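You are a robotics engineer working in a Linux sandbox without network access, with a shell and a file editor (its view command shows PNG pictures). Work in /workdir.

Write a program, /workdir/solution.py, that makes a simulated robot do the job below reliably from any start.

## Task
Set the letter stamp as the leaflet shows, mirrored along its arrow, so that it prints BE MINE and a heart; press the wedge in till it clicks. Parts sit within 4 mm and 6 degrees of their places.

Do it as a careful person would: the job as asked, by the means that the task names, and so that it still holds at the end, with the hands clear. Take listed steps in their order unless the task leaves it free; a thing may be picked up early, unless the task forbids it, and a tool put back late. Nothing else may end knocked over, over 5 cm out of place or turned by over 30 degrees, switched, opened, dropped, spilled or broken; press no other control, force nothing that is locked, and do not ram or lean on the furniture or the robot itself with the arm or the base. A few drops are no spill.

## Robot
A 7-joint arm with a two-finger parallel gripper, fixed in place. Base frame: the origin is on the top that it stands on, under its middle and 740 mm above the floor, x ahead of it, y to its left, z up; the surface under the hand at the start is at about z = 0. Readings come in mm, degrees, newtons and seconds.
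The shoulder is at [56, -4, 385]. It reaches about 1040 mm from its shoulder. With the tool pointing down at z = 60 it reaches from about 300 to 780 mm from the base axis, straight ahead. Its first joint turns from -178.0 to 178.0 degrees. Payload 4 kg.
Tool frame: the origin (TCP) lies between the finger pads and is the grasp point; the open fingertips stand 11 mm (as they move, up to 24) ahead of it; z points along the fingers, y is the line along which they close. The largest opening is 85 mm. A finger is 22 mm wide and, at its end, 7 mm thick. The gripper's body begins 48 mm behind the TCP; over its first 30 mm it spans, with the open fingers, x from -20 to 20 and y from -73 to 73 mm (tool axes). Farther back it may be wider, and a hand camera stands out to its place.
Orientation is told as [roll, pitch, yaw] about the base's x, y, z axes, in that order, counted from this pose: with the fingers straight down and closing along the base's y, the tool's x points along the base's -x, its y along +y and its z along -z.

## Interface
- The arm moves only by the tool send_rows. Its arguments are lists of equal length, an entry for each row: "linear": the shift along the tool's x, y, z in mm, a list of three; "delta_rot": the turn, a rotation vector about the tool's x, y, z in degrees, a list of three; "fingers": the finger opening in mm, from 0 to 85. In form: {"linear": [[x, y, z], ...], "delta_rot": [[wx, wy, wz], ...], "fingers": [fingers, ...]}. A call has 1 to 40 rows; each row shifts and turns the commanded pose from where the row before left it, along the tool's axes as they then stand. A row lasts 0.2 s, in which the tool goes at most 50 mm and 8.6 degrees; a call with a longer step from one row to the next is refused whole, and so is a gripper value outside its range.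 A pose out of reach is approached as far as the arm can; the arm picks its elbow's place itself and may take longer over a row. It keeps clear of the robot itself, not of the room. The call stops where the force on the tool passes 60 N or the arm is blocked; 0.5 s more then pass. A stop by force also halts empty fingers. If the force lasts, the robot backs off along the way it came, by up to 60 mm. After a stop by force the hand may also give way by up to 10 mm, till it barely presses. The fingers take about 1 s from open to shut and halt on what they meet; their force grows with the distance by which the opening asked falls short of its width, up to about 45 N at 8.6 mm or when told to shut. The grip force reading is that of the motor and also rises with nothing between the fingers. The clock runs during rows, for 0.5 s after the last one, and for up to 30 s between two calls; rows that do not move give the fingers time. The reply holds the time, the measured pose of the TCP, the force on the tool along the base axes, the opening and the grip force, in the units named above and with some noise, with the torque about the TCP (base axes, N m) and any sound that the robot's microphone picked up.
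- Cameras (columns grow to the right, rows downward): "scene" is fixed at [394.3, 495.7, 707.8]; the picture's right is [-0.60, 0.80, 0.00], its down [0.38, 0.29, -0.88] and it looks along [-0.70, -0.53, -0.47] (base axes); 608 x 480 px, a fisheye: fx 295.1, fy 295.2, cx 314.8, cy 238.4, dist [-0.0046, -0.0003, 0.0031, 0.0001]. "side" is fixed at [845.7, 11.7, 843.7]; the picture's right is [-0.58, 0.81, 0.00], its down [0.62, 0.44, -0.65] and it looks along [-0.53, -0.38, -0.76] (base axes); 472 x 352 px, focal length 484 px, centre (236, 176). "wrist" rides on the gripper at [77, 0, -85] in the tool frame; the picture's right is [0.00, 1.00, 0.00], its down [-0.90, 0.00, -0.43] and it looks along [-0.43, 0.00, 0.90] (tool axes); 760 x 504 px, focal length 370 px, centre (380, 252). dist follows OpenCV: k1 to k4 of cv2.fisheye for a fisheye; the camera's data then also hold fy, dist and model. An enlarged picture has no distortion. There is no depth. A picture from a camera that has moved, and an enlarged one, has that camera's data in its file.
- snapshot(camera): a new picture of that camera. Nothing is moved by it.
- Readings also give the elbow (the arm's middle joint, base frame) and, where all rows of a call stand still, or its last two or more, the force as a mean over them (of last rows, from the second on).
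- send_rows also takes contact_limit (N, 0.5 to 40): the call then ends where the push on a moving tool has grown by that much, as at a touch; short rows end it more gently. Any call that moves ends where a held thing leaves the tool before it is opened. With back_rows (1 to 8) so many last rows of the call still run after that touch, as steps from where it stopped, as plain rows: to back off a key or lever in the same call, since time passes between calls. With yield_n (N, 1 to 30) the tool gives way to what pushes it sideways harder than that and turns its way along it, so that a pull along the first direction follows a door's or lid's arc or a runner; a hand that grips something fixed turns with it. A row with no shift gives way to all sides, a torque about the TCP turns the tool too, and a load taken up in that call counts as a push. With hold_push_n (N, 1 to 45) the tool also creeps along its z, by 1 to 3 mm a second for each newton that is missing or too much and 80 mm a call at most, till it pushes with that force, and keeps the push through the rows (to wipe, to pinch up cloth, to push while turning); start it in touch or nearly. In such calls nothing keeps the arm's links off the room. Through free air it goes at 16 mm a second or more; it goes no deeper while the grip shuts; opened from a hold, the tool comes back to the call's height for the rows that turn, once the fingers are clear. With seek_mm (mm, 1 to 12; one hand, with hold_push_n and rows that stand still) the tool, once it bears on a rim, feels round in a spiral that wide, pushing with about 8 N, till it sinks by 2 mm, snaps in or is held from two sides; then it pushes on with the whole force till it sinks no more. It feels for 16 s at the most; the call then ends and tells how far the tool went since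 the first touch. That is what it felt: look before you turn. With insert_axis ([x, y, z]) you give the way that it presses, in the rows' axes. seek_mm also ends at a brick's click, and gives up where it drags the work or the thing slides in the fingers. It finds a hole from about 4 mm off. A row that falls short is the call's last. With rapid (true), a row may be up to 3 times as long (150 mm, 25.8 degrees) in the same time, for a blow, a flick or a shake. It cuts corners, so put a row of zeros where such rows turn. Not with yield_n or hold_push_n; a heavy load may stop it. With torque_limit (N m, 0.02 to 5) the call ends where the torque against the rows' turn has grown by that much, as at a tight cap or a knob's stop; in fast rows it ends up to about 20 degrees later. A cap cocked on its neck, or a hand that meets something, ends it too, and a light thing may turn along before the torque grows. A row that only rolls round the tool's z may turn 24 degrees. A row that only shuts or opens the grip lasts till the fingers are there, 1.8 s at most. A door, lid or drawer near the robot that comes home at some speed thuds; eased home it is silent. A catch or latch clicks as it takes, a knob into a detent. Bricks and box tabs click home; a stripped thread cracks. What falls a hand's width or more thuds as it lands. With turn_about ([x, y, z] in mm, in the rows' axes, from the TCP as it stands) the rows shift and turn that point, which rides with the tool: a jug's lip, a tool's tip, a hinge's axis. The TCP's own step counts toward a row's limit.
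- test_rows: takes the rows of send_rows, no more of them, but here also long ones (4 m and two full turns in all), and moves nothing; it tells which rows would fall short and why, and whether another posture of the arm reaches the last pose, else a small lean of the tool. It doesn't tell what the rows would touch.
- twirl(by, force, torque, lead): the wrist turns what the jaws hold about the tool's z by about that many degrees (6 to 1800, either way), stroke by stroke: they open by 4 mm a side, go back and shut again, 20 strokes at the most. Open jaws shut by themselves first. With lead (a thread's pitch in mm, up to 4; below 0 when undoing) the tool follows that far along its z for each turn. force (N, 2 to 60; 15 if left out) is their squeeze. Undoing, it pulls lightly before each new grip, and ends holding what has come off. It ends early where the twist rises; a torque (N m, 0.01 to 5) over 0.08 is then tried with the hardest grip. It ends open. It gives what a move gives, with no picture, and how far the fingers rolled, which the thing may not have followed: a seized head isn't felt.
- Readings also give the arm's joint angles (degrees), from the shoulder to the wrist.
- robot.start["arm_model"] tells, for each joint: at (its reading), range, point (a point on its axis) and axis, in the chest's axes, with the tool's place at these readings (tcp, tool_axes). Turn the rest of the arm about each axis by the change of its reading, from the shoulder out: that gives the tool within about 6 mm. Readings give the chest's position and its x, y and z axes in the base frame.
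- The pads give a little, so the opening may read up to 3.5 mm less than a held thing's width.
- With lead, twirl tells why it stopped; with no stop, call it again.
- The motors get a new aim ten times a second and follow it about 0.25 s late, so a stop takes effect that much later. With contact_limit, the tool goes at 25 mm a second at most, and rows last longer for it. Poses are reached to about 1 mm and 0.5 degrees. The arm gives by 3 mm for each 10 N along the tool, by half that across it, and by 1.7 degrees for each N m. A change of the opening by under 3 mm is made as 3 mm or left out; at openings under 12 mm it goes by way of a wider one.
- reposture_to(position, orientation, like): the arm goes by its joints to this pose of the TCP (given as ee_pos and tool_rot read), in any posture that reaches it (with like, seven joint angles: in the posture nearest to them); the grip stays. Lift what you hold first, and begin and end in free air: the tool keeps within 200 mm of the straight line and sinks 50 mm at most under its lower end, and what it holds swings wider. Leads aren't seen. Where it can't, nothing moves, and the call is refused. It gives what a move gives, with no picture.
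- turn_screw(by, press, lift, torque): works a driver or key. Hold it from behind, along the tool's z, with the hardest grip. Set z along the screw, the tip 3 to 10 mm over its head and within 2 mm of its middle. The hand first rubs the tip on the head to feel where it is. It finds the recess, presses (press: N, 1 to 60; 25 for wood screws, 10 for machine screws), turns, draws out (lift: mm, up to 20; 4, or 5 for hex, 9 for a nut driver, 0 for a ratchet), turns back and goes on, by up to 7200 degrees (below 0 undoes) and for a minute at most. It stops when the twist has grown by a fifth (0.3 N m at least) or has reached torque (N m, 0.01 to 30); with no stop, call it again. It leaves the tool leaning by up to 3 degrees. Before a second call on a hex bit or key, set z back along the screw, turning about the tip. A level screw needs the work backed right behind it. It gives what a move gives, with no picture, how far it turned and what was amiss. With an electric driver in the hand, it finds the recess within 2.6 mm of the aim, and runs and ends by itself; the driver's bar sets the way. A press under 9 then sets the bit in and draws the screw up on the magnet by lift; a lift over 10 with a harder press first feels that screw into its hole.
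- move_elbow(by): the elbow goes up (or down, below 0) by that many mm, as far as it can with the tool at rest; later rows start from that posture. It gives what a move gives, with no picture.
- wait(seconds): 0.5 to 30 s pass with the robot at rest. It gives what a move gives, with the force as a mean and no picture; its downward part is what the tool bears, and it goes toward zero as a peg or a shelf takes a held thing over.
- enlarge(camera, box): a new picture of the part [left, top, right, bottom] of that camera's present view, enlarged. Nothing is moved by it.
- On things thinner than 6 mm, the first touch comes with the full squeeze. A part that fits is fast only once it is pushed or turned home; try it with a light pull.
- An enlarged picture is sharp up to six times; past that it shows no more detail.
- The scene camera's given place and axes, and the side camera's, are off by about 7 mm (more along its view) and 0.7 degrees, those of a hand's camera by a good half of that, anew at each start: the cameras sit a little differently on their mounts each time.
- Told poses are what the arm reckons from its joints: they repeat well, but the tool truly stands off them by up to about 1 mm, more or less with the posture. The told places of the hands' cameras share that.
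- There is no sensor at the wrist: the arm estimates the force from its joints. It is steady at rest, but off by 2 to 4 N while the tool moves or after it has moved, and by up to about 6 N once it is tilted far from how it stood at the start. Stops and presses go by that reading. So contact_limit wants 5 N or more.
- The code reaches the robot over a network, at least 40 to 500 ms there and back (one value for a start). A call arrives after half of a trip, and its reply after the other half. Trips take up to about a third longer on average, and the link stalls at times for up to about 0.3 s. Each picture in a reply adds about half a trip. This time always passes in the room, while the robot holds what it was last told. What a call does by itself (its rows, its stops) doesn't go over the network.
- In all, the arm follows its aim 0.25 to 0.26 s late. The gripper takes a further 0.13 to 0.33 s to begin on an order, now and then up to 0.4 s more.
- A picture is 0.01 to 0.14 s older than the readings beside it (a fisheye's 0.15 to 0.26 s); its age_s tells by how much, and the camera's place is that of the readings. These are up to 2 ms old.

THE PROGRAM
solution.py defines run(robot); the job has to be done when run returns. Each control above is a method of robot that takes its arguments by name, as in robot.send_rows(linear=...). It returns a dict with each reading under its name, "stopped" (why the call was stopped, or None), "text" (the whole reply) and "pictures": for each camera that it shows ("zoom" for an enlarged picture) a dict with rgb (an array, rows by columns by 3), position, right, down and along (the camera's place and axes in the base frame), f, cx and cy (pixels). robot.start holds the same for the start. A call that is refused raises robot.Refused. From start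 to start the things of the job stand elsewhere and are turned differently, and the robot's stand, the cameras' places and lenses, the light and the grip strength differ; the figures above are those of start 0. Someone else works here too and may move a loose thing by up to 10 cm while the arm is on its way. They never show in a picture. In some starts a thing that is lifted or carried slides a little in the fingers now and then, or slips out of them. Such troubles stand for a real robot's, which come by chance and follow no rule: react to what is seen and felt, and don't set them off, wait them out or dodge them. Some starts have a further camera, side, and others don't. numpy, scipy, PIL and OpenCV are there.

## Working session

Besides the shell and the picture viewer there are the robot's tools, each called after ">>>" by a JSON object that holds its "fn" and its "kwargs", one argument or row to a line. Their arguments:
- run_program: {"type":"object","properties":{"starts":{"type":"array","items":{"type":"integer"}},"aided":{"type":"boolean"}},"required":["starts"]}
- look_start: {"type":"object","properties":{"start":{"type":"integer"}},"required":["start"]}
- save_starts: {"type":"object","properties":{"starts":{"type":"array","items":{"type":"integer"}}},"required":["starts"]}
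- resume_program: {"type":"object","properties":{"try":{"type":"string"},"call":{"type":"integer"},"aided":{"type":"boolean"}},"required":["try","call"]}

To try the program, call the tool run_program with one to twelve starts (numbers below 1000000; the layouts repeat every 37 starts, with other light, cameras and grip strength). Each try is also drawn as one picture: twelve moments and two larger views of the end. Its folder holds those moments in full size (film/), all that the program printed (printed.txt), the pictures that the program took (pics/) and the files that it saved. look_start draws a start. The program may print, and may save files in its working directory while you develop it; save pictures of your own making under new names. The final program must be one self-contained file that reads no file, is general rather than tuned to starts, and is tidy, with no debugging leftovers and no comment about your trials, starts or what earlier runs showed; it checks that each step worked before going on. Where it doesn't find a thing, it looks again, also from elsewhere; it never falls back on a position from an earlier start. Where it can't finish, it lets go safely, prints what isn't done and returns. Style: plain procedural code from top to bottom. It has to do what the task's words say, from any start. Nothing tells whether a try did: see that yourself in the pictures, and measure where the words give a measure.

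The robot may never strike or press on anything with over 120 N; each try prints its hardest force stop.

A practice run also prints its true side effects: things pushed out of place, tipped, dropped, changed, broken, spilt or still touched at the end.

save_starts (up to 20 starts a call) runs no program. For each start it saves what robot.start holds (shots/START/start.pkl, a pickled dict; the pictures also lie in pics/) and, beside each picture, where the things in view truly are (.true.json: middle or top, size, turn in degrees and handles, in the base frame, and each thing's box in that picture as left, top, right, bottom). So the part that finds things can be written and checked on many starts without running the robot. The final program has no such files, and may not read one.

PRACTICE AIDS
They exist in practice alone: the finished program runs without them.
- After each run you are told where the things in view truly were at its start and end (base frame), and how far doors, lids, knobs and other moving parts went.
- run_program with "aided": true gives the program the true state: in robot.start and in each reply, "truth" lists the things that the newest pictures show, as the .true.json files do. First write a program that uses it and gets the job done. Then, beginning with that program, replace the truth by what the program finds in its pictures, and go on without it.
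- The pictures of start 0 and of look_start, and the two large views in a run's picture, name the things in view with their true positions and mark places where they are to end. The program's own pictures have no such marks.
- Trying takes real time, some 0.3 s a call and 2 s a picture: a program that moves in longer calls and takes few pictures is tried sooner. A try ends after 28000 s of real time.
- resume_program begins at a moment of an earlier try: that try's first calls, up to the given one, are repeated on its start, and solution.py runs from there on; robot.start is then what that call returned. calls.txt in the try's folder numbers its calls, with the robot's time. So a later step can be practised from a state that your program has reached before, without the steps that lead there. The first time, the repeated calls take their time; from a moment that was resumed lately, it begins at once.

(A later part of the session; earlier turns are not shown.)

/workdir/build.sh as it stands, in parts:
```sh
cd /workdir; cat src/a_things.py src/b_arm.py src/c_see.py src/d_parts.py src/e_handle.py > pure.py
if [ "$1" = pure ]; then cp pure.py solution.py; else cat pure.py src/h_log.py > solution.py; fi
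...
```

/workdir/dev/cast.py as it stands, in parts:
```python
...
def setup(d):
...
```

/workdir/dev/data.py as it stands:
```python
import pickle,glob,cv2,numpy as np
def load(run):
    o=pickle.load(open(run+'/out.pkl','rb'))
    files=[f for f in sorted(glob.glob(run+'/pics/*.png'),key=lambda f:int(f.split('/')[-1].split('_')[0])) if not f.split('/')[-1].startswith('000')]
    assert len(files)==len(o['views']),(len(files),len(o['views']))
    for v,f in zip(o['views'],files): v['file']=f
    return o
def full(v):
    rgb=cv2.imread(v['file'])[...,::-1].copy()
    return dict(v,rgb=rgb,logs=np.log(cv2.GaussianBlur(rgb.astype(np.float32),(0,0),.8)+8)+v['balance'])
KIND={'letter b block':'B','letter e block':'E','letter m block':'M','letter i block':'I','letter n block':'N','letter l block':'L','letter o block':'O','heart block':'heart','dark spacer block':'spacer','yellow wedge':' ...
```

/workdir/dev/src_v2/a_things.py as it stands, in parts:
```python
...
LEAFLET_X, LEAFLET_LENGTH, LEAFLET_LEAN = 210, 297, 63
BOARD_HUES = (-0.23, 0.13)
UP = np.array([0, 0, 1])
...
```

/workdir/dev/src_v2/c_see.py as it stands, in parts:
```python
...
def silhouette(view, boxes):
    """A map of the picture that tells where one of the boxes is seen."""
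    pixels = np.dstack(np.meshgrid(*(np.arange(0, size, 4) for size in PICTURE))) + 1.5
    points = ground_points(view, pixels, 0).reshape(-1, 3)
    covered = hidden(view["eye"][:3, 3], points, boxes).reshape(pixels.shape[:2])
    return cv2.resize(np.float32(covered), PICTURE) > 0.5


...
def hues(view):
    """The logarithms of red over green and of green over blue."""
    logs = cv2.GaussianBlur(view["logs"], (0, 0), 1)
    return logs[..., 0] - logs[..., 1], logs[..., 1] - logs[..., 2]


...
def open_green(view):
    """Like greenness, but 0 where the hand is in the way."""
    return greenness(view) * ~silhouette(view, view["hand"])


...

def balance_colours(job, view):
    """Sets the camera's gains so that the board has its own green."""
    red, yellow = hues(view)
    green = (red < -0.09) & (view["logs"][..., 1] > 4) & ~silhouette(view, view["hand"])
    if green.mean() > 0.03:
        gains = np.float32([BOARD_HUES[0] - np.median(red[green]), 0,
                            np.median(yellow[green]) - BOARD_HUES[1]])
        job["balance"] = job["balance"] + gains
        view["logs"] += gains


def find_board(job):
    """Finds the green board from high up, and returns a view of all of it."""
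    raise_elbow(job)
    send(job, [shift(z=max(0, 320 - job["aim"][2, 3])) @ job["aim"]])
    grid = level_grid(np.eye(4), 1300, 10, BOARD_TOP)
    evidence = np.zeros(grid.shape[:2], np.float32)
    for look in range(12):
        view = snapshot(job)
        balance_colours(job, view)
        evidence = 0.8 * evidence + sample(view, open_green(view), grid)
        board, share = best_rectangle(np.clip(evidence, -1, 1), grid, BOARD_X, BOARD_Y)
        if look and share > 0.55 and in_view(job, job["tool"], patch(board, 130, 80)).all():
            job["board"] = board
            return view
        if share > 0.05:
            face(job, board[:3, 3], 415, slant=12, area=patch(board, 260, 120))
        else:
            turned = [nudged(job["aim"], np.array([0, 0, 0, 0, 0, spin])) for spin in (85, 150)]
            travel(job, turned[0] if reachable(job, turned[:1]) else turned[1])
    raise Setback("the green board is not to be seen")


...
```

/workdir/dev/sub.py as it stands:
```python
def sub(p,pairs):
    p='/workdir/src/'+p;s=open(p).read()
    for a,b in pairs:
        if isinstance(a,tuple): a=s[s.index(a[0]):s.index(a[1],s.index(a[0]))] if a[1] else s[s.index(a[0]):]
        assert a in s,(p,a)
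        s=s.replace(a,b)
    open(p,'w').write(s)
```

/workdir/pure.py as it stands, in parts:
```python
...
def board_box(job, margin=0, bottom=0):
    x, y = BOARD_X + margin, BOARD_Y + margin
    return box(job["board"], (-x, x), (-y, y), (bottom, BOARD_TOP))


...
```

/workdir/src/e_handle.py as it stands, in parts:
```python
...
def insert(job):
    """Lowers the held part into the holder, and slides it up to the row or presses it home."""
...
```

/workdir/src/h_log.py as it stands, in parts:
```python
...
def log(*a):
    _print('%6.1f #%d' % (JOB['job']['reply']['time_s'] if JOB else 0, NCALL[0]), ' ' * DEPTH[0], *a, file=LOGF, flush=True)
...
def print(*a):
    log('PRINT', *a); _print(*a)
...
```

```bash
cd /workdir && python3 - <<'E'
import sys;sys.path.insert(0,'dev')
from sub import sub
sub('c_see.py',[(('def balance_colours','def find_board'),'''def set_gains(job, view, where, wanted):
    """Sets the camera's gains so that a part of the view has the wanted hues."""
    red, yellow = (np.median(hue[where]) for hue in hues(view))
    gains = np.float32([wanted[0] - red, 0, yellow - wanted[1]])
    job["balance"] = job["balance"] + gains
    view["logs"] += gains


def balance_colours(job, view):
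    """Takes out the colour cast: roughly by the grey hand, then finely by the green board."""
    hand = silhouette(view, [(pose, half - 4) for pose, half in view["hand"]])
    set_gains(job, view, hand, HAND_HUES)
    green = (open_green(view) > 0) & (view["logs"][..., 1] > 4)
    if green.mean() > 0.03:
        set_gains(job, view, green, BOARD_HUES)


''')])
sub('a_things.py',[('BOARD_HUES = (-0.23, 0.13)','BOARD_HUES, HAND_HUES = (-0.23, 0.13), (0.02, 0.06)')])
E
sh build.sh
```

```text
(no output)
```

>>> {"fn": "save_starts", "kwargs": {
  "starts": [1001,1002,1003,1004,1005,1006,1007,1008,1009,1010,1011,1012,1013,1014,1015,1016,1017,1018,1019,1020]
}}

```text
shots/1001: start.pkl, pics/000_scene.true.json, pics/000_wrist.true.json, pics/000_side.true.json
shots/1002: start.pkl, pics/000_scene.true.json, pics/000_wrist.true.json, pics/000_side.true.json
shots/1003: start.pkl, pics/000_scene.true.json, pics/000_wrist.true.json, pics/000_side.true.json
shots/1004: start.pkl, pics/000_scene.true.json, pics/000_wrist.true.json, pics/000_side.true.json
shots/1005: start.pkl, pics/000_scene.true.json, pics/000_wrist.true.json, pics/000_side.true.json
shots/1006: start.pkl, pics/000_scene.true.json, pics/000_wrist.true.json, pics/000_side.true.json
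shots/1007: start.pkl, pics/000_scene.true.json, pics/000_wrist.true.json, pics/000_side.true.json
shots/1008: start.pkl, pics/000_scene.true.json, pics/000_wrist.true.json, pics/000_side.true.json
shots/1009: start.pkl, pics/000_scene.true.json, pics/000_wrist.true.json, pics/000_side.true.json
shots/1010: start.pkl, pics/000_scene.true.json, pics/000_wrist.true.json, pics/000_side.true.json
shots/1011: start.pkl, pics/000_scene.true.json, pics/000_wrist.true.json, pics/000_side.true.json
shots/1012: start.pkl, pics/000_scene.true.json, pics/000_wrist.true.json, pics/000_side.true.json
shots/1013: start.pkl, pics/000_scene.true.json, pics/000_wrist.true.json, pics/000_side.true.json
shots/1014: start.pkl, pics/000_scene.true.json, pics/000_wrist.true.json, pics/000_side.true.json
shots/1015: start.pkl, pics/000_scene.true.json, pics/000_wrist.true.json, pics/000_side.true.json
shots/1016: start.pkl, pics/000_scene.true.json, pics/000_wrist.true.json, pics/000_side.true.json
shots/1017: start.pkl, pics/000_scene.true.json, pics/000_wrist.true.json, pics/000_side.true.json
shots/1018: start.pkl, pics/000_scene.true.json, pics/000_wrist.true.json, pics/000_side.true.json
shots/1019: start.pkl, pics/000_scene.true.json, pics/000_wrist.true.json, pics/000_side.true.json
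shots/1020: start.pkl, pics/000_scene.true.json, pics/000_wrist.true.json, pics/000_side.true.json
```

>>> {"fn": "save_starts", "kwargs": {
  "starts": [1021,1022,1023,1024,1025,1026,1027,1028,1029,1030,1031,1032,1033,1034,1035,1036,1037,1038,1039,1040]
}}

```text
shots/1021: start.pkl, pics/000_scene.true.json, pics/000_wrist.true.json, pics/000_side.true.json
shots/1022: start.pkl, pics/000_scene.true.json, pics/000_wrist.true.json, pics/000_side.true.json
shots/1023: start.pkl, pics/000_scene.true.json, pics/000_wrist.true.json, pics/000_side.true.json
shots/1024: start.pkl, pics/000_scene.true.json, pics/000_wrist.true.json, pics/000_side.true.json
shots/1025: start.pkl, pics/000_scene.true.json, pics/000_wrist.true.json, pics/000_side.true.json
shots/1026: start.pkl, pics/000_scene.true.json, pics/000_wrist.true.json, pics/000_side.true.json
shots/1027: start.pkl, pics/000_scene.true.json, pics/000_wrist.true.json, pics/000_side.true.json
shots/1028: start.pkl, pics/000_scene.true.json, pics/000_wrist.true.json, pics/000_side.true.json
shots/1029: start.pkl, pics/000_scene.true.json, pics/000_wrist.true.json, pics/000_side.true.json
shots/1030: start.pkl, pics/000_scene.true.json, pics/000_wrist.true.json, pics/000_side.true.json
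shots/1031: start.pkl, pics/000_scene.true.json, pics/000_wrist.true.json, pics/000_side.true.json
shots/1032: start.pkl, pics/000_scene.true.json, pics/000_wrist.true.json, pics/000_side.true.json
shots/1033: start.pkl, pics/000_scene.true.json, pics/000_wrist.true.json, pics/000_side.true.json
shots/1034: start.pkl, pics/000_scene.true.json, pics/000_wrist.true.json, pics/000_side.true.json
shots/1035: start.pkl, pics/000_scene.true.json, pics/000_wrist.true.json, pics/000_side.true.json
shots/1036: start.pkl, pics/000_scene.true.json, pics/000_wrist.true.json, pics/000_side.true.json
shots/1037: start.pkl, pics/000_scene.true.json, pics/000_wrist.true.json, pics/000_side.true.json
shots/1038: start.pkl, pics/000_scene.true.json, pics/000_wrist.true.json, pics/000_side.true.json
shots/1039: start.pkl, pics/000_scene.true.json, pics/000_wrist.true.json, pics/000_side.true.json
shots/1040: start.pkl, pics/000_scene.true.json, pics/000_wrist.true.json, pics/000_side.true.json
```

>>> {"fn": "save_starts", "kwargs": {
  "starts": [1041,1042,1043,1044,1045,1046,1047,1048,1049,1050,1051,1052,1053,1054,1055,1056,1057,1058,1059,1060]
}}

```text
shots/1041: start.pkl, pics/000_scene.true.json, pics/000_wrist.true.json, pics/000_side.true.json
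shots/1042: start.pkl, pics/000_scene.true.json, pics/000_wrist.true.json, pics/000_side.true.json
shots/1043: start.pkl, pics/000_scene.true.json, pics/000_wrist.true.json, pics/000_side.true.json
shots/1044: start.pkl, pics/000_scene.true.json, pics/000_wrist.true.json, pics/000_side.true.json
shots/1045: start.pkl, pics/000_scene.true.json, pics/000_wrist.true.json, pics/000_side.true.json
shots/1046: start.pkl, pics/000_scene.true.json, pics/000_wrist.true.json, pics/000_side.true.json
shots/1047: start.pkl, pics/000_scene.true.json, pics/000_wrist.true.json, pics/000_side.true.json
shots/1048: start.pkl, pics/000_scene.true.json, pics/000_wrist.true.json, pics/000_side.true.json
shots/1049: start.pkl, pics/000_scene.true.json, pics/000_wrist.true.json, pics/000_side.true.json
shots/1050: start.pkl, pics/000_scene.true.json, pics/000_wrist.true.json, pics/000_side.true.json
shots/1051: start.pkl, pics/000_scene.true.json, pics/000_wrist.true.json, pics/000_side.true.json
shots/1052: start.pkl, pics/000_scene.true.json, pics/000_wrist.true.json, pics/000_side.true.json
shots/1053: start.pkl, pics/000_scene.true.json, pics/000_wrist.true.json, pics/000_side.true.json
shots/1054: start.pkl, pics/000_scene.true.json, pics/000_wrist.true.json, pics/000_side.true.json
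shots/1055: start.pkl, pics/000_scene.true.json, pics/000_wrist.true.json, pics/000_side.true.json
shots/1056: start.pkl, pics/000_scene.true.json, pics/000_wrist.true.json, pics/000_side.true.json
shots/1057: start.pkl, pics/000_scene.true.json, pics/000_wrist.true.json, pics/000_side.true.json
shots/1058: start.pkl, pics/000_scene.true.json, pics/000_wrist.true.json, pics/000_side.true.json
shots/1059: start.pkl, pics/000_scene.true.json, pics/000_wrist.true.json, pics/000_side.true.json
shots/1060: start.pkl, pics/000_scene.true.json, pics/000_wrist.true.json, pics/000_side.true.json
```

>>> {"fn": "save_starts", "kwargs": {
  "starts": [1061,1062,1063,1064,1065,1066,1067,1068,1069,1070,1071,1072,1073,1074,1075,1076,1077,1078,1079,1080]
}}

```text
shots/1061: start.pkl, pics/000_scene.true.json, pics/000_wrist.true.json, pics/000_side.true.json
shots/1062: start.pkl, pics/000_scene.true.json, pics/000_wrist.true.json, pics/000_side.true.json
shots/1063: start.pkl, pics/000_scene.true.json, pics/000_wrist.true.json, pics/000_side.true.json
shots/1064: start.pkl, pics/000_scene.true.json, pics/000_wrist.true.json, pics/000_side.true.json
shots/1065: start.pkl, pics/000_scene.true.json, pics/000_wrist.true.json, pics/000_side.true.json
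shots/1066: start.pkl, pics/000_scene.true.json, pics/000_wrist.true.json, pics/000_side.true.json
shots/1067: start.pkl, pics/000_scene.true.json, pics/000_wrist.true.json, pics/000_side.true.json
shots/1068: start.pkl, pics/000_scene.true.json, pics/000_wrist.true.json, pics/000_side.true.json
shots/1069: start.pkl, pics/000_scene.true.json, pics/000_wrist.true.json, pics/000_side.true.json
shots/1070: start.pkl, pics/000_scene.true.json, pics/000_wrist.true.json, pics/000_side.true.json
shots/1071: start.pkl, pics/000_scene.true.json, pics/000_wrist.true.json, pics/000_side.true.json
shots/1072: start.pkl, pics/000_scene.true.json, pics/000_wrist.true.json, pics/000_side.true.json
shots/1073: start.pkl, pics/000_scene.true.json, pics/000_wrist.true.json, pics/000_side.true.json
shots/1074: start.pkl, pics/000_scene.true.json, pics/000_wrist.true.json, pics/000_side.true.json
shots/1075: start.pkl, pics/000_scene.true.json, pics/000_wrist.true.json, pics/000_side.true.json
shots/1076: start.pkl, pics/000_scene.true.json, pics/000_wrist.true.json, pics/000_side.true.json
shots/1077: start.pkl, pics/000_scene.true.json, pics/000_wrist.true.json, pics/000_side.true.json
shots/1078: start.pkl, pics/000_scene.true.json, pics/000_wrist.true.json, pics/000_side.true.json
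shots/1079: start.pkl, pics/000_scene.true.json, pics/000_wrist.true.json, pics/000_side.true.json
shots/1080: start.pkl, pics/000_scene.true.json, pics/000_wrist.true.json, pics/000_side.true.json
```

```bash
cd /workdir && cat > dev/cast2.py <<'E'
import sys;sys.path.insert(0,'dev')
from cast import *
rows=[];names=[]
for d in sorted(glob.glob('shots/*'),key=lambda s:int(s[6:])):
    job,v,m=setup(d);rgb=job['reply']['pictures']['wrist']['rgb'].astype(np.float32)
    balance_colours(job,v);red,yel=hues(v)
    g=open_green(v)>0
    inside=(g[m].mean() if m is not None else np.nan)
    out=~silhouette(v,[board_box(job,25)]) if 'board' in job else None
    outside=g[out].mean() if out is not None else np.nan
    hand=silhouette(v,[(p,h-4) for p,h in v['hand']])
    G=rgb[...,1];res=G-cv2.GaussianBlur(G,(0,0),1.5)
    noise=1.48*np.median(np.abs(res[hand]))
    gx=np.hypot(cv2.Sobel(G,cv2.CV_32F,1,0),cv2.Sobel(G,cv2.CV_32F,0,1));G2=cv2.GaussianBlur(G,(0,0),2)
    g2=np.hypot(cv2.Sobel(G2,cv2.CV_32F,1,0),cv2.Sobel(G2,cv2.CV_32F,0,1));e=g2>np.percentile(g2,99)
    sharp=np.percentile(gx[e],90)/np.percentile(g2[e],90)
    chroma=red[m&g].std() if m is not None else np.nan
    rows.append([*job['balance'][[0,2]],inside,outside,noise,sharp,np.median(G),(rgb.max(2)>250).mean(),chroma,np.median(G[hand]),job['reply']['pictures']['wrist']['f']]);names.append(int(d[6:]))
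A=np.array(rows);names=np.array(names)
for k,n in enumerate('gainR gainB inside outside noise sharp medG sat chroma handG f'.split()):
    ok=~np.isnan(A[:,k]);o=np.argsort(A[ok,k]);a=A[ok,k][o];nm=names[ok][o]
    print(n,'med %.3f'%np.median(a),'low',[(int(x),round(float(y),2)) for x,y in zip(nm[:5],a[:5])],'high',[(int(x),round(float(y),2)) for x,y in zip(nm[-5:],a[-5:])])
E
python3 dev/cast2.py; python3 dev/cast.py | tail -8
```

```text
gainR med -0.010 low [(1023, -0.12), (16, -0.08), (1074, -0.07), (1061, -0.07), (1002, -0.06)] high [(1078, 0.05), (1042, 0.06), (4, 0.06), (1020, 0.12), (141, 0.3)]
gainB med -0.008 low [(141, -0.14), (1031, -0.11), (1020, -0.08), (1078, -0.06), (1042, -0.06)] high [(1013, 0.03), (16, 0.04), (201, 0.05), (35, 0.05), (1, 0.05)]
inside med 0.821 low [(211, 0.71), (15, 0.74), (17, 0.74), (1003, 0.75), (0, 0.75)] high [(3, 0.87), (1039, 0.87), (1002, 0.88), (30, 0.92), (201, 0.95)]
outside med 0.000 low [(0, 0.0), (2, 0.0), (3, 0.0), (4, 0.0), (6, 0.0)] high [(1075, 0.0), (1079, 0.0), (1078, 0.0), (1080, 0.0), (141, 0.0)]
noise med 1.490 low [(26, 0.78), (205, 0.84), (28, 0.86), (1035, 0.86), (30, 0.88)] high [(1063, 2.62), (1026, 2.66), (1042, 2.74), (1020, 2.76), (1066, 2.76)]
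sharp med 2.552 low [(12, 1.96), (28, 2.01), (1014, 2.06), (1027, 2.06), (1028, 2.07)] high [(6, 3.29), (4, 3.33), (35, 3.35), (1061, 3.36), (1056, 3.37)]
medG med 122.000 low [(1030, 95.0), (1039, 95.0), (1009, 100.0), (214, 101.0), (205, 103.0)] high [(1046, 152.0), (1041, 153.0), (141, 155.0), (212, 161.0), (1063, 161.0)]
sat med 0.000 low [(0, 0.0), (1, 0.0), (2, 0.0), (3, 0.0), (7, 0.0)] high [(10, 0.0), (1023, 0.0), (8, 0.01), (212, 0.02), (141, 0.04)]
chroma med 0.018 low [(201, 0.01), (1002, 0.01), (3, 0.01), (1061, 0.02), (4, 0.02)] high [(1030, 0.02), (1037, 0.02), (17, 0.02), (211, 0.03), (15, 0.03)]
handG med 53.000 low [(1030, 40.0), (1074, 41.0), (1022, 42.0), (1065, 42.0), (1039, 42.0)] high [(7, 91.0), (1012, 104.0), (1034, 106.0), (1008, 108.0), (10, 125.0)]
f med 369.900 low [(0, 369.9), (1, 369.9), (2, 369.9), (3, 369.9), (4, 369.9)] high [(1076, 369.9), (1077, 369.9), (1078, 369.9), (1079, 369.9), (1080, 369.9)]
112
[-0.526 -0.018 -0.286 -0.111 -0.326 -0.125 40.076 96.204  0.18 ]
[ -0.217   0.121   0.037   0.045   0.044   0.051  54.223 124.514   0.18 ]
[ -0.103   0.18    0.151   0.101   0.178   0.179 107.962 153.457   0.18 ]
0 2 [ 0.942 -0.252] 0.011047551780401982 0.02962437705517762 -0.2542369088956288 0.011343908989621093 -0.2860996723175049 -0.2259387969970703
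0 4 [ 0.651 -0.248] 0.02115222521529644 0.08769880136082897 -0.2628671037299292 0.029226880876523954 -0.39736461639404297 -0.19971466064453125
1 2 [0.895 0.079] 0.012692032104345866 0.036406452688712065 0.07467519704784666 0.013036934822702689 0.04770946502685547 0.11205494403839111
1 4 [0.434 0.096] 0.021387162911100738 0.05945146752599548 0.06587927256311689 0.03248441252147411 -0.0607905387878418 0.12900638580322266
```

```bash
cd /workdir && python3 - <<'E'
import cv2,numpy as np,glob
ds=sorted(glob.glob('shots/*'),key=lambda s:int(s[6:]))[37:]
ims=[]
for d in ds:
    im=cv2.resize(cv2.imread(d+'/pics/000_wrist.png'),(190,126),interpolation=cv2.INTER_AREA)
    cv2.putText(im,d[6:],(2,122),0,0.45,(0,255,255),1);ims.append(im)
cv2.imwrite('/tmp/m.png',np.vstack([np.hstack(ims[i:i+10]) for i in range(0,100,10)]))
E
```

```text
(no output)
```

View /tmp/m.png

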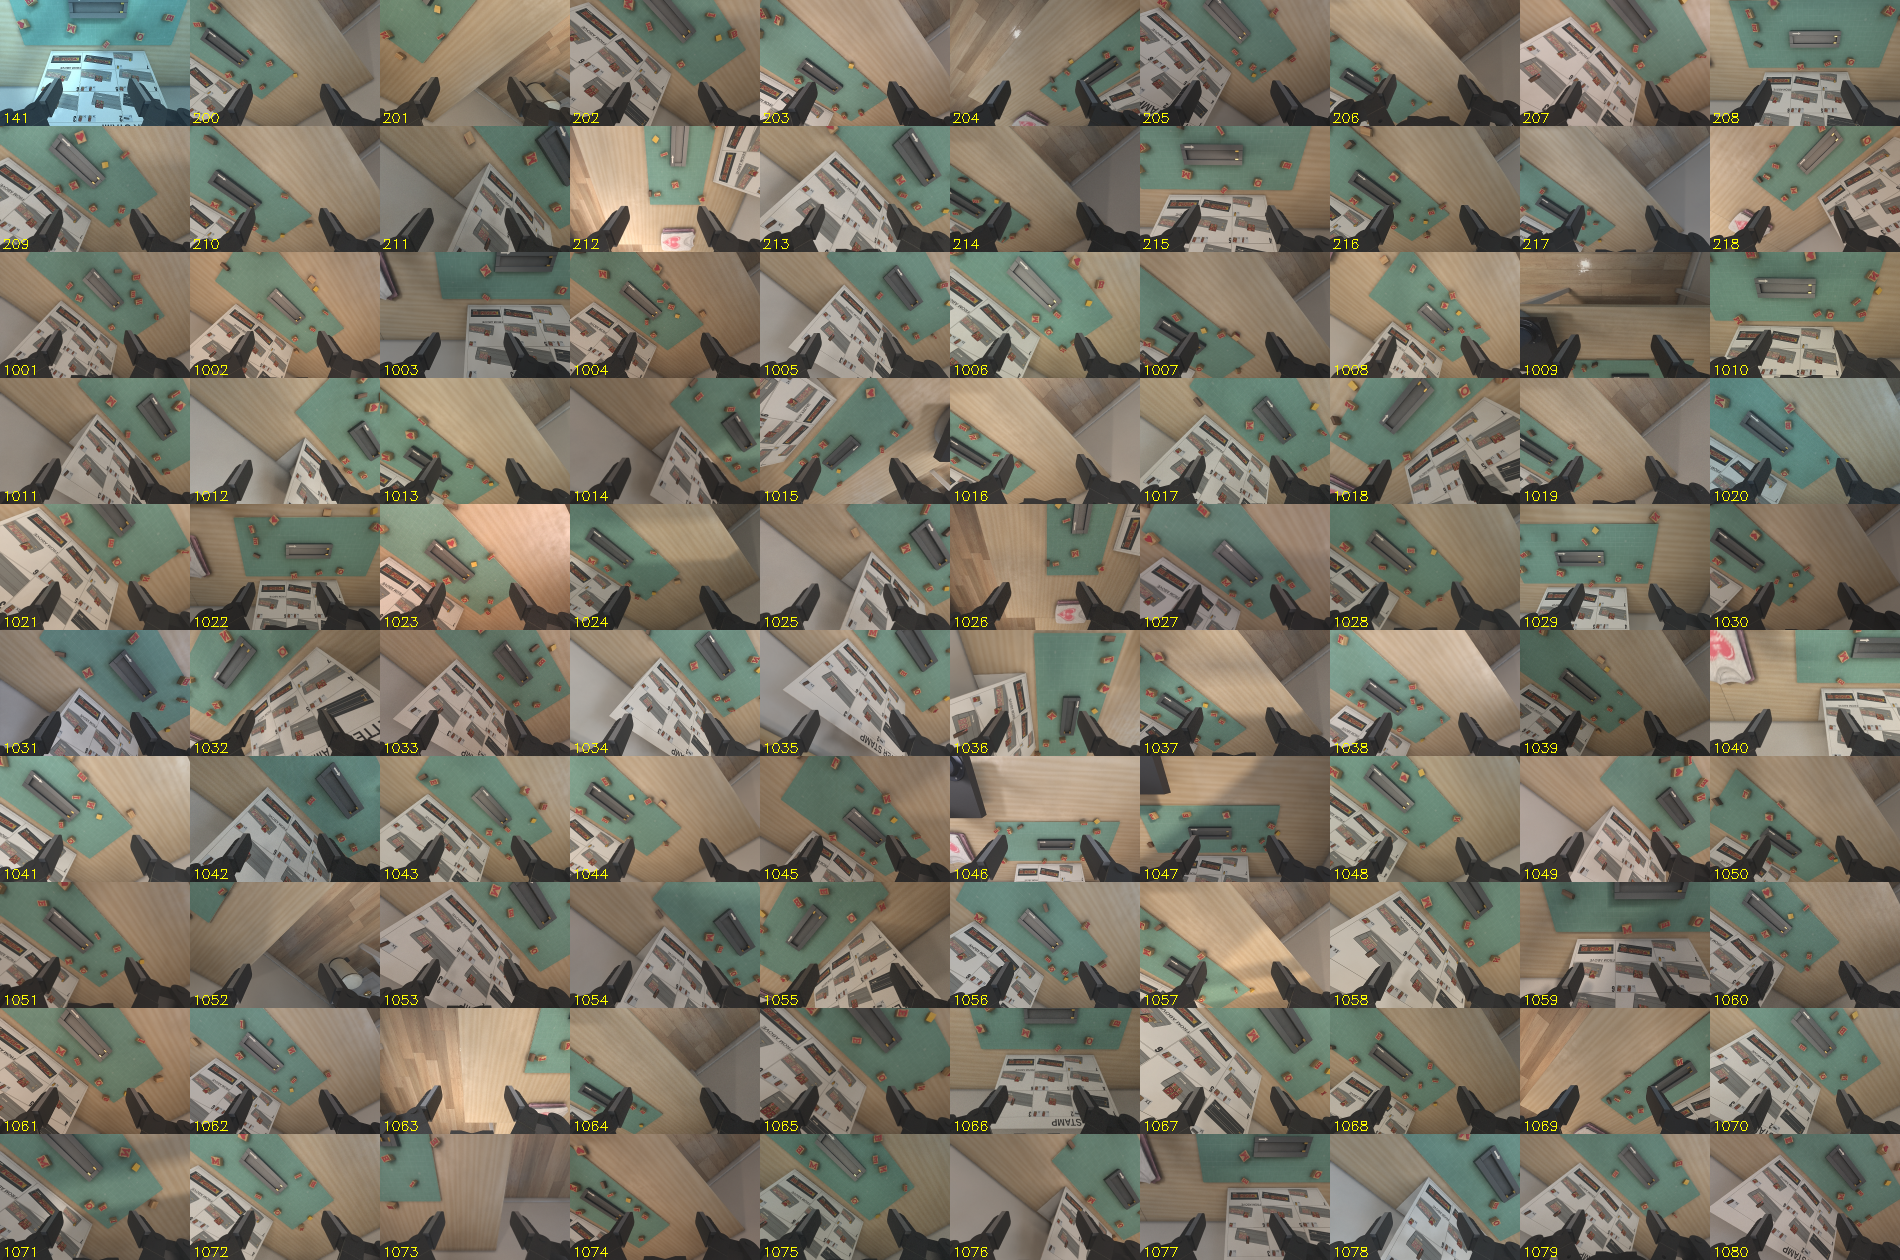

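>>> {"fn": "run_program", "kwargs": {
  "starts": [141,1023,1031,1057,1047,212,1071,1027]
}}

```text
start 141: the program ran to its end; ended at 1238 s after 793 calls; force stops 0; side effects: none; picture: runs/048_start141/film.png
truly, at the start (base frame, mm): letter b block middle [357.0, 583.0, 20.0], turned -11.0 degrees; letter e block middle [305.0, 88.0, 20.0], turned -153.0 degrees; dark spacer block middle [234.0, 231.0, 18.0], turned -105.0 degrees; letter m block middle [394.0, 219.0, 20.0], turned -108.0 degrees; letter i block middle [252.0, 353.0, 20.0], turned 126.0 degrees; letter n block middle [164.0, 620.0, 12.0], turned 144.0 degrees; letter e block middle [457.0, 355.0, 20.0], turned 50.0 degrees; heart block middle [379.0, 36.0, 20.0], turned -164.0 degrees; yellow wedge middle [209.0, 397.0, 14.0], turned -41.0 degrees; letter stamp leaflet middle [588.0, 323.0, 133.0], turned -90.0 degrees; stamp holder middle [325.0, 321.0, 17.0], turned -90.0 degrees; green project board middle [325.0, 323.0, 4.0], turned -90.0 degrees; letter o block middle [425.0, 488.0, 20.0], turned -100.0 degrees; letter l block middle [230.0, 78.0, 20.0], turned -78.0 degrees
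truly, at the end (base frame, mm): letter b block middle [325.0, 242.0, 26.0], turned -90.0 degrees; letter e block middle [325.0, 359.0, 26.0], turned -90.0 degrees; dark spacer block middle [325.0, 277.0, 24.0], turned -90.0 degrees; letter m block middle [325.0, 300.0, 26.0], turned -90.0 degrees; letter i block middle [325.0, 321.0, 26.0], turned 90.0 degrees; letter n block middle [325.0, 338.0, 26.0], turned -90.0 degrees; letter e block middle [325.0, 261.0, 26.0], turned -90.0 degrees; heart block middle [325.0, 382.0, 26.0], turned -90.0 degrees; yellow wedge middle [325.0, 404.0, 25.0], turned 90.0 degrees; stamp holder middle [325.0, 321.0, 17.0], turned -90.0 degrees; green project board middle [325.0, 323.0, 4.0], turned -90.0 degrees; letter o block middle [425.0, 488.0, 20.0], turned -100.0 degrees; letter stamp leaflet middle [588.0, 323.0, 133.0], turned -90.0 degrees; letter l block middle [230.0, 78.0, 20.0], turned -78.0 degrees
Setback: the B slipped out of the fingers
Setback: the B slipped out of the fingers
Setback: the fingers did not get hold of the M
The stamp is set, and its wedge has clicked home.
row 9 cpu 48

start 1023: the program ran to its end; ended at 975 s after 625 calls; force stops 0; side effects: none; picture: runs/048_start1023/film.png
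truly, at the start (base frame, mm): letter b block middle [771.0, 198.0, 20.0], turned 132.0 degrees; letter e block middle [363.0, -195.0, 20.0], turned -153.0 degrees; dark spacer block middle [291.0, 58.0, 10.0], turned 161.0 degrees; letter m block middle [571.0, 8.0, 20.0], turned 23.0 degrees; letter i block middle [460.0, 192.0, 20.0], turned 41.0 degrees; letter n block middle [690.0, 206.0, 20.0], turned 82.0 degrees; letter e block middle [589.0, -56.0, 20.0], turned 101.0 degrees; heart block middle [408.0, 44.0, 20.0], turned 109.0 degrees; yellow wedge middle [494.0, 126.0, 14.0], turned 101.0 degrees; stamp holder middle [492.0, 32.0, 17.0], turned -135.0 degrees; green project board middle [494.0, 34.0, 4.0], turned -135.0 degrees; letter l block middle [253.0, -72.0, 20.0], turned -123.0 degrees; letter o block middle [681.0, 80.0, 20.0], turned -145.0 degrees; letter stamp leaflet middle [686.0, -146.0, 133.0], turned -136.0 degrees
truly, at the end (base frame, mm): letter b block middle [436.0, -23.0, 26.0], turned -135.0 degrees; letter e block middle [519.0, 60.0, 26.0], turned -135.0 degrees; dark spacer block middle [461.0, 2.0, 24.0], turned -135.0 degrees; letter m block middle [477.0, 17.0, 26.0], turned -135.0 degrees; letter i block middle [492.0, 32.0, 26.0], turned 45.0 degrees; letter n block middle [504.0, 45.0, 26.0], turned -135.0 degrees; letter e block middle [450.0, -10.0, 26.0], turned -135.0 degrees; heart block middle [536.0, 76.0, 26.0], turned -135.0 degrees; yellow wedge middle [551.0, 91.0, 25.0], turned 45.0 degrees; stamp holder middle [492.0, 32.0, 17.0], turned -135.0 degrees; green project board middle [494.0, 34.0, 4.0], turned -135.0 degrees; letter o block middle [681.0, 80.0, 20.0], turned -145.0 degrees; letter stamp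 leaflet middle [686.0, -146.0, 133.0], turned -136.0 degrees; letter l block middle [253.0, -72.0, 20.0], turned -123.0 degrees
The stamp is set, and its wedge has clicked home.
row 9 cpu 36

start 1031: the program ran to its end; ended at 881 s after 568 calls; force stops 0; side effects: none; picture: runs/048_start1031/film.png
truly, at the start (base frame, mm): letter b block middle [569.0, 284.0, 20.0], turned 82.0 degrees; letter e block middle [437.0, 73.0, 20.0], turned -132.0 degrees; dark spacer block middle [483.0, -154.0, 18.0], turned 170.0 degrees; letter m block middle [542.0, -65.0, 20.0], turned 117.0 degrees; letter i block middle [650.0, 313.0, 20.0], turned 172.0 degrees; letter n block middle [839.0, 205.0, 20.0], turned -41.0 degrees; letter e block middle [680.0, 236.0, 20.0], turned -95.0 degrees; heart block middle [354.0, -154.0, 17.0], turned -27.0 degrees; yellow wedge middle [827.0, 323.0, 6.0], turned 7.0 degrees; stamp holder middle [563.0, 103.0, 17.0], turned -135.0 degrees; green project board middle [564.0, 105.0, 4.0], turned -135.0 degrees; letter stamp leaflet middle [821.0, -20.0, 133.0], turned -135.0 degrees; letter l block middle [324.0, -1.0, 20.0], turned -123.0 degrees; letter o block middle [752.0, 150.0, 20.0], turned -145.0 degrees
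truly, at the end (base frame, mm): letter b block middle [507.0, 47.0, 26.0], turned -135.0 degrees; letter e block middle [521.0, 61.0, 26.0], turned -135.0 degrees; dark spacer block middle [532.0, 73.0, 24.0], turned -135.0 degrees; letter m block middle [548.0, 88.0, 26.0], turned -135.0 degrees; letter i block middle [563.0, 103.0, 26.0], turned -135.0 degrees; letter n block middle [575.0, 116.0, 26.0], turned -135.0 degrees; letter e block middle [590.0, 131.0, 26.0], turned -135.0 degrees; heart block middle [607.0, 147.0, 26.0], turned -134.0 degrees; yellow wedge middle [622.0, 162.0, 25.0], turned 45.0 degrees; stamp holder middle [563.0, 103.0, 17.0], turned -135.0 degrees; green project board middle [564.0, 105.0, 4.0], turned -135.0 degrees; letter stamp leaflet middle [821.0, -20.0, 133.0], turned -135.0 degrees; letter o block middle [752.0, 150.0, 20.0], turned -145.0 degrees; letter l block middle [324.0, -1.0, 20.0], turned -123.0 degrees
The stamp is set, and its wedge has clicked home.
row 9 cpu 29

start 1057: the program ran to its end; ended at 803 s after 591 calls; force stops 0; side effects: none; picture: runs/048_start1057/film.png
truly, at the start (base frame, mm): letter b block middle [482.0, 221.0, 20.0], turned 90.0 degrees; letter e block middle [456.0, -159.0, 12.0], turned -121.0 degrees; dark spacer block middle [296.0, 88.0, 18.0], turned 31.0 degrees; letter m block middle [402.0, 6.0, 20.0], turned -29.0 degrees; letter i block middle [645.0, 383.0, 20.0], turned -70.0 degrees; letter n block middle [423.0, 230.0, 20.0], turned -145.0 degrees; letter e block middle [678.0, 105.0, 20.0], turned -161.0 degrees; heart block middle [287.0, -65.0, 20.0], turned -42.0 degrees; yellow wedge middle [661.0, 476.0, 9.0], turned 64.0 degrees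; letter l block middle [289.0, 34.0, 20.0], turned -123.0 degrees; stamp holder middle [528.0, 139.0, 17.0], turned -135.0 degrees; green project board middle [529.0, 140.0, 4.0], turned -135.0 degrees
truly, at the end (base frame, mm): letter b block middle [472.0, 82.0, 26.0], turned -135.0 degrees; letter e block middle [555.0, 166.0, 26.0], turned -135.0 degrees; dark spacer block middle [497.0, 108.0, 24.0], turned 45.0 degrees; letter m block middle [513.0, 123.0, 26.0], turned -135.0 degrees; letter i block middle [528.0, 138.0, 26.0], turned -135.0 degrees; letter n block middle [540.0, 151.0, 26.0], turned -135.0 degrees; letter e block middle [485.0, 97.0, 26.0], turned -135.0 degrees; heart block middle [571.0, 182.0, 26.0], turned -135.0 degrees; yellow wedge middle [587.0, 197.0, 25.0], turned 45.0 degrees; stamp holder middle [528.0, 138.0, 17.0], turned -135.0 degrees; green project board middle [529.0, 140.0, 4.0], turned -135.0 degrees; letter o block middle [716.0, 186.0, 20.0], turned -145.0 degrees; letter stamp leaflet middle [739.0, -32.0, 133.0], turned -133.0 degrees; letter l block middle [288.0, 34.0, 20.0], turned -123.0 degrees
The stamp is set, and its wedge has clicked home.
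row 9 cpu 32

start 1047: the program ran to its end; ended at 805 s after 643 calls; force stops 0; side effects: none; picture: runs/048_start1047/film.png
truly, at the start (base frame, mm): letter b block middle [419.0, 613.0, 20.0], turned 25.0 degrees; letter e block middle [225.0, 226.0, 20.0], turned 6.0 degrees; dark spacer block middle [406.0, -14.0, 7.0], turned 100.0 degrees; letter m block middle [451.0, 121.0, 20.0], turned -154.0 degrees; letter i block middle [371.0, 580.0, 20.0], turned 49.0 degrees; letter n block middle [282.0, 612.0, 20.0], turned 155.0 degrees; letter e block middle [420.0, 438.0, 20.0], turned -150.0 degrees; heart block middle [225.0, 403.0, 20.0], turned 15.0 degrees; yellow wedge middle [332.0, 659.0, 6.0], turned 141.0 degrees; stamp holder middle [325.0, 321.0, 17.0], turned -90.0 degrees; green project board middle [325.0, 323.0, 4.0], turned -90.0 degrees; letter o block middle [425.0, 488.0, 20.0], turned -100.0 degrees
truly, at the end (base frame, mm): letter b block middle [325.0, 242.0, 26.0], turned -90.0 degrees; letter e block middle [325.0, 360.0, 26.0], turned -90.0 degrees; dark spacer block middle [325.0, 278.0, 24.0], turned 90.0 degrees; letter m block middle [325.0, 300.0, 26.0], turned -90.0 degrees; letter i block middle [325.0, 321.0, 26.0], turned 90.0 degrees; letter n block middle [325.0, 339.0, 26.0], turned -90.0 degrees; letter e block middle [325.0, 262.0, 26.0], turned -90.0 degrees; heart block middle [325.0, 383.0, 26.0], turned -90.0 degrees; yellow wedge middle [325.0, 404.0, 25.0], turned 90.0 degrees; stamp holder middle [325.0, 321.0, 17.0], turned -90.0 degrees; green project board middle [325.0, 323.0, 4.0], turned -90.0 degrees; letter o block middle [425.0, 488.0, 20.0], turned -100.0 degrees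; letter stamp leaflet middle [589.0, 305.0, 133.0], turned -91.0 degrees; letter l block middle [230.0, 78.0, 20.0], turned -78.0 degrees
Setback: the spacer slipped out of the fingers
The stamp is set, and its wedge has clicked home.
row 9 cpu 35

start 212: the program ran to its end; ended at 774 s after 561 calls; force stops 0; side effects: none; picture: runs/048_start212/film.png
truly, at the start (base frame, mm): letter b block middle [65.0, 353.0, 20.0], turned 44.0 degrees; letter e block middle [263.0, 196.0, 20.0], turned -43.0 degrees; dark spacer block middle [620.0, 193.0, 18.0], turned 86.0 degrees; letter m block middle [570.0, 317.0, 20.0], turned -75.0 degrees; letter i block middle [433.0, 264.0, 20.0], turned -162.0 degrees; letter n block middle [82.0, 477.0, 17.0], turned 47.0 degrees; letter e block middle [327.0, 452.0, 20.0], turned -37.0 degrees; heart block middle [649.0, 458.0, 20.0], turned 25.0 degrees; yellow wedge middle [378.0, 230.0, 14.0], turned 143.0 degrees; stamp holder middle [379.0, 325.0, 17.0], turned 0.0 degrees; letter l block middle [622.0, 230.0, 20.0], turned 12.0 degrees; green project board middle [377.0, 325.0, 4.0], turned 0.0 degrees; letter stamp leaflet middle [351.0, 600.0, 133.0], turned 0.0 degrees
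truly, at the end (base frame, mm): letter b block middle [458.0, 325.0, 26.0], turned 0.0 degrees; letter e block middle [439.0, 325.0, 26.0], turned 0.0 degrees; dark spacer block middle [423.0, 325.0, 24.0], turned 180.0 degrees; letter m block middle [400.0, 325.0, 26.0], turned 0.0 degrees; letter i block middle [379.0, 325.0, 26.0], turned 180.0 degrees; letter n block middle [362.0, 325.0, 26.0], turned 0.0 degrees; letter e block middle [341.0, 325.0, 26.0], turned 0.0 degrees; heart block middle [318.0, 325.0, 26.0], turned 0.0 degrees; yellow wedge middle [296.0, 325.0, 25.0], turned 0.0 degrees; stamp holder middle [379.0, 325.0, 17.0], turned 0.0 degrees; green project board middle [377.0, 325.0, 4.0], turned 0.0 degrees; letter o block middle [212.0, 425.0, 20.0], turned -10.0 degrees; letter l block middle [622.0, 230.0, 20.0], turned 12.0 degrees; letter stamp leaflet middle [351.0, 600.0, 133.0], turned 0.0 degrees
The stamp is set, and its wedge has clicked home.
row 9 cpu 31

start 1071: the program ran to its end; ended at 1022 s after 716 calls; force stops 0; side effects: none; picture: runs/048_start1071/film.png
truly, at the start (base frame, mm): letter b block middle [649.0, 299.0, 11.0], turned -21.0 degrees; letter e block middle [273.0, -26.0, 20.0], turned 20.0 degrees; dark spacer block middle [356.0, -280.0, 18.0], turned -107.0 degrees; letter m block middle [486.0, -93.0, 20.0], turned 21.0 degrees; letter i block middle [719.0, 143.0, 20.0], turned 14.0 degrees; letter n block middle [462.0, 158.0, 20.0], turned -8.0 degrees; letter e block middle [655.0, 96.0, 20.0], turned 35.0 degrees; heart block middle [284.0, -197.0, 20.0], turned -50.0 degrees; yellow wedge middle [506.0, 202.0, 14.0], turned 149.0 degrees; letter o block middle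 [646.0, 44.0, 20.0], turned -145.0 degrees; stamp holder middle [457.0, -3.0, 17.0], turned -135.0 degrees; green project board middle [458.0, -2.0, 4.0], turned -135.0 degrees; letter stamp leaflet middle [672.0, -161.0, 133.0], turned -136.0 degrees; letter l block middle [218.0, -108.0, 20.0], turned -123.0 degrees
truly, at the end (base frame, mm): letter b block middle [401.0, -59.0, 26.0], turned -135.0 degrees; letter e block middle [484.0, 24.0, 26.0], turned -135.0 degrees; dark spacer block middle [426.0, -34.0, 24.0], turned 45.0 degrees; letter m block middle [442.0, -18.0, 26.0], turned -135.0 degrees; letter i block middle [457.0, -3.0, 26.0], turned 45.0 degrees; letter n block middle [469.0, 9.0, 26.0], turned -135.0 degrees; letter e block middle [415.0, -45.0, 26.0], turned -135.0 degrees; heart block middle [501.0, 40.0, 26.0], turned -135.0 degrees; yellow wedge middle [516.0, 56.0, 25.0], turned -135.0 degrees; stamp holder middle [457.0, -3.0, 17.0], turned -135.0 degrees; green project board middle [458.0, -2.0, 4.0], turned -135.0 degrees; letter o block middle [646.0, 44.0, 20.0], turned -145.0 degrees; letter stamp leaflet middle [672.0, -161.0, 133.0], turned -136.0 degrees; letter l block middle [218.0, -108.0, 20.0], turned -123.0 degrees
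The stamp is set, and its wedge has clicked home.
row 9 cpu 39

start 1027: the program ran to its end; ended at 798 s after 626 calls; force stops 0; side effects: none; picture: runs/048_start1027/film.png
truly, at the start (base frame, mm): letter b block middle [610.0, 353.0, 20.0], turned 131.0 degrees; letter e block middle [349.0, 32.0, 20.0], turned -43.0 degrees; dark spacer block middle [323.0, -140.0, 7.0], turned -37.0 degrees; letter m block middle [595.0, 88.0, 20.0], turned 41.0 degrees; letter i block middle [316.0, 145.0, 12.0], turned -59.0 degrees; letter n block middle [578.0, 301.0, 20.0], turned -56.0 degrees; letter e block middle [660.0, 112.0, 20.0], turned -17.0 degrees; heart block middle [428.0, -149.0, 20.0], turned 124.0 degrees; yellow wedge middle [746.0, 327.0, 14.0], turned -87.0 degrees; stamp holder middle [528.0, 139.0, 17.0], turned -135.0 degrees; green project board middle [529.0, 140.0, 4.0], turned -135.0 degrees; letter l block middle [289.0, 34.0, 20.0], turned -123.0 degrees; letter stamp leaflet middle [712.0, -66.0, 133.0], turned -135.0 degrees; letter o block middle [716.0, 186.0, 20.0], turned -145.0 degrees
truly, at the end (base frame, mm): letter b block middle [472.0, 83.0, 26.0], turned -135.0 degrees; letter e block middle [555.0, 166.0, 26.0], turned -135.0 degrees; dark spacer block middle [497.0, 108.0, 24.0], turned -135.0 degrees; letter m block middle [513.0, 124.0, 26.0], turned -135.0 degrees; letter i block middle [528.0, 138.0, 26.0], turned 45.0 degrees; letter n block middle [540.0, 151.0, 26.0], turned -135.0 degrees; letter e block middle [486.0, 97.0, 26.0], turned -135.0 degrees; heart block middle [571.0, 182.0, 26.0], turned -135.0 degrees; yellow wedge middle [587.0, 198.0, 25.0], turned -135.0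 degrees; stamp holder middle [528.0, 139.0, 17.0], turned -135.0 degrees; green project board middle [529.0, 140.0, 4.0], turned -135.0 degrees; letter o block middle [716.0, 186.0, 20.0], turned -145.0 degrees; letter l block middle [289.0, 34.0, 20.0], turned -123.0 degrees; letter stamp leaflet middle [712.0, -66.0, 133.0], turned -135.0 degrees
The stamp is set, and its wedge has clicked home.
row 9 cpu 32
```

```bash
cd /workdir && for r in 048_start141 042_start137; do grep -B6 -A12 'did not get hold' runs/$r/log.txt | grep -E 'pick_up|lower|recognise|PRINT' | cut -c1-170 | head -8; done
python3 - <<'E'
import glob,re,numpy as np
for d in sorted(glob.glob('/workdir/runs/04[28]_*')):
    L=open(d+'/log.txt').read()
    th=[float(x) for x in re.findall(r'track_holder ([\d.]+)',L)]
    fh=[float(x) for x in re.findall(r'fit_holder ([\d.]+)',L)]
    ih=[(a,float(x)) for a,x in re.findall(r'in hand (\w+) .*\] ([\d.]+) ',L)]
    print(d[-13:],'track %.2f'%min(th),'fit %d %.2f'%(len(fh),min(fh)),'inhand fails',sum(a=='False' for a,_ in ih),'min %.2f'%min(x for _,x in ih),'exam',L.count('> examine'),'picks',L.count('> pick_up'))
E
python3 - <<'E'
import sys;sys.path.insert(0,'/workdir/dev');sys.path.insert(0,'/workdir')
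from data import *
ims=[]
for r in ('048_start141','042_start137'):
    L=open('runs/'+r+'/log.txt').read().split('\n');c=[int(l.split()[1][1:]) for l in L if 'PRINT Setback: the fingers did not get' in l][0]
    V=load('runs/'+r)['views'];i=max(k for k,v in enumerate(V) if v['call']<c)
    ims.append(np.hstack([cv2.resize(cv2.imread(V[k]['file']),(456,302)) for k in (i-1,i,i+1)]))
cv2.imwrite('/tmp/m.png',np.vstack(ims))
E
```

```text
 726.8 #455  > pick_up  M@[102.6  68.7  20. ] y-18.3 t0.0 plan w30 o46 stage False
 738.9 #463   lower 0.1 [-0.7, -0.8, -0.6] None
 741.8 #465   ! pick_up the fingers did not get hold of the M
 741.8 #465  PRINT Setback: the fingers did not get hold of the M
 768.2 #483    recognise [M@[168.8  53.5  19.5] y-8.4 t0.9 f0.80 c1966 m2.28 | M@[168.7  53.6  19.4] y171.7 t1.3 f0.62 c1614 m1.84]
 776.9 #487  > pick_up  M@[168.7  53.7  20. ] y-8.4 t0.0 plan w30 o46 stage False
 796.7 #499   lower 0.5 [-0.2, 0.2, -1.5] None
 591.1 #381  > pick_up  E@[243.2 169.2   9. ] y1.5 t90.0 plan w30 o46 stage [89.3 93.3 17. ] y1.5 t90.0
 608.8 #391   lower 0.3 [2.7, -0.8, -0.2] None
 611.7 #393   ! pick_up the fingers did not get hold of the E
 611.7 #393  PRINT Setback: the fingers did not get hold of the E
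 632.4 #408    recognise [E@[317.4 165.9   8.5] y-97.1 t89.2 f0.71 c708 m2.13 | E@[317.5 165.9   8.5] y72.5 t89.0 f0.60 c685 m1.98 | E@[317.4 165.8   8.5] y80.2 t89.0 f0.
 640.9 #413    recognise [E@[317.3 165.9   8.6] y-102.1 t89.3 f0.71 c834 m2.15 | E@[317.3 165.8   8.5] y65.5 t89.5 f0.59 c792 m1.96 | L@[317.2 165.8   9.4] y-53.6 t89.7 f
/042_start137 track 0.86 fit 7 0.91 inhand fails 0 min 0.67 exam 25 picks 18
/042_start141 track 0.84 fit 7 0.81 inhand fails 0 min 0.66 exam 16 picks 14
/042_start146 track 0.80 fit 7 0.83 inhand fails 0 min 0.04 exam 25 picks 17
/042_start150 track 0.84 fit 7 0.89 inhand fails 0 min 0.05 exam 16 picks 13
/042_start155 track 0.86 fit 7 0.85 inhand fails 0 min 0.51 exam 17 picks 15
/042_start159 track 0.85 fit 7 0.79 inhand fails 0 min 0.71 exam 14 picks 11
/042_start163 track 0.86 fit 7 0.72 inhand fails 0 min 0.69 exam 14 picks 12
/042_start166 track 0.83 fit 7 0.84 inhand fails 0 min 0.69 exam 15 picks 12
/042_start170 track 0.84 fit 7 0.73 inhand fails 0 min 0.70 exam 14 picks 12
/042_start173 track 0.84 fit 7 0.76 inhand fails 0 min 0.22 exam 17 picks 16
048_start1023 track 0.80 fit 7 0.82 inhand fails 0 min 0.66 exam 18 picks 13
048_start1027 track 0.81 fit 7 0.71 inhand fails 0 min 0.08 exam 17 picks 15
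048_start1031 track 0.87 fit 7 0.86 inhand fails 0 min 0.11 exam 13 picks 11
048_start1047 track 0.85 fit 7 0.73 inhand fails 0 min 0.67 exam 22 picks 14
048_start1057 track 0.85 fit 7 0.83 inhand fails 0 min 0.07 exam 14 picks 12
048_start1071 track 0.85 fit 7 0.85 inhand fails 0 min 0.21 exam 20 picks 14
/048_start141 track 0.84 fit 7 0.83 inhand fails 0 min 0.67 exam 19 picks 17
/048_start212 track 0.86 fit 7 0.82 inhand fails 0 min 0.70 exam 16 picks 11
```

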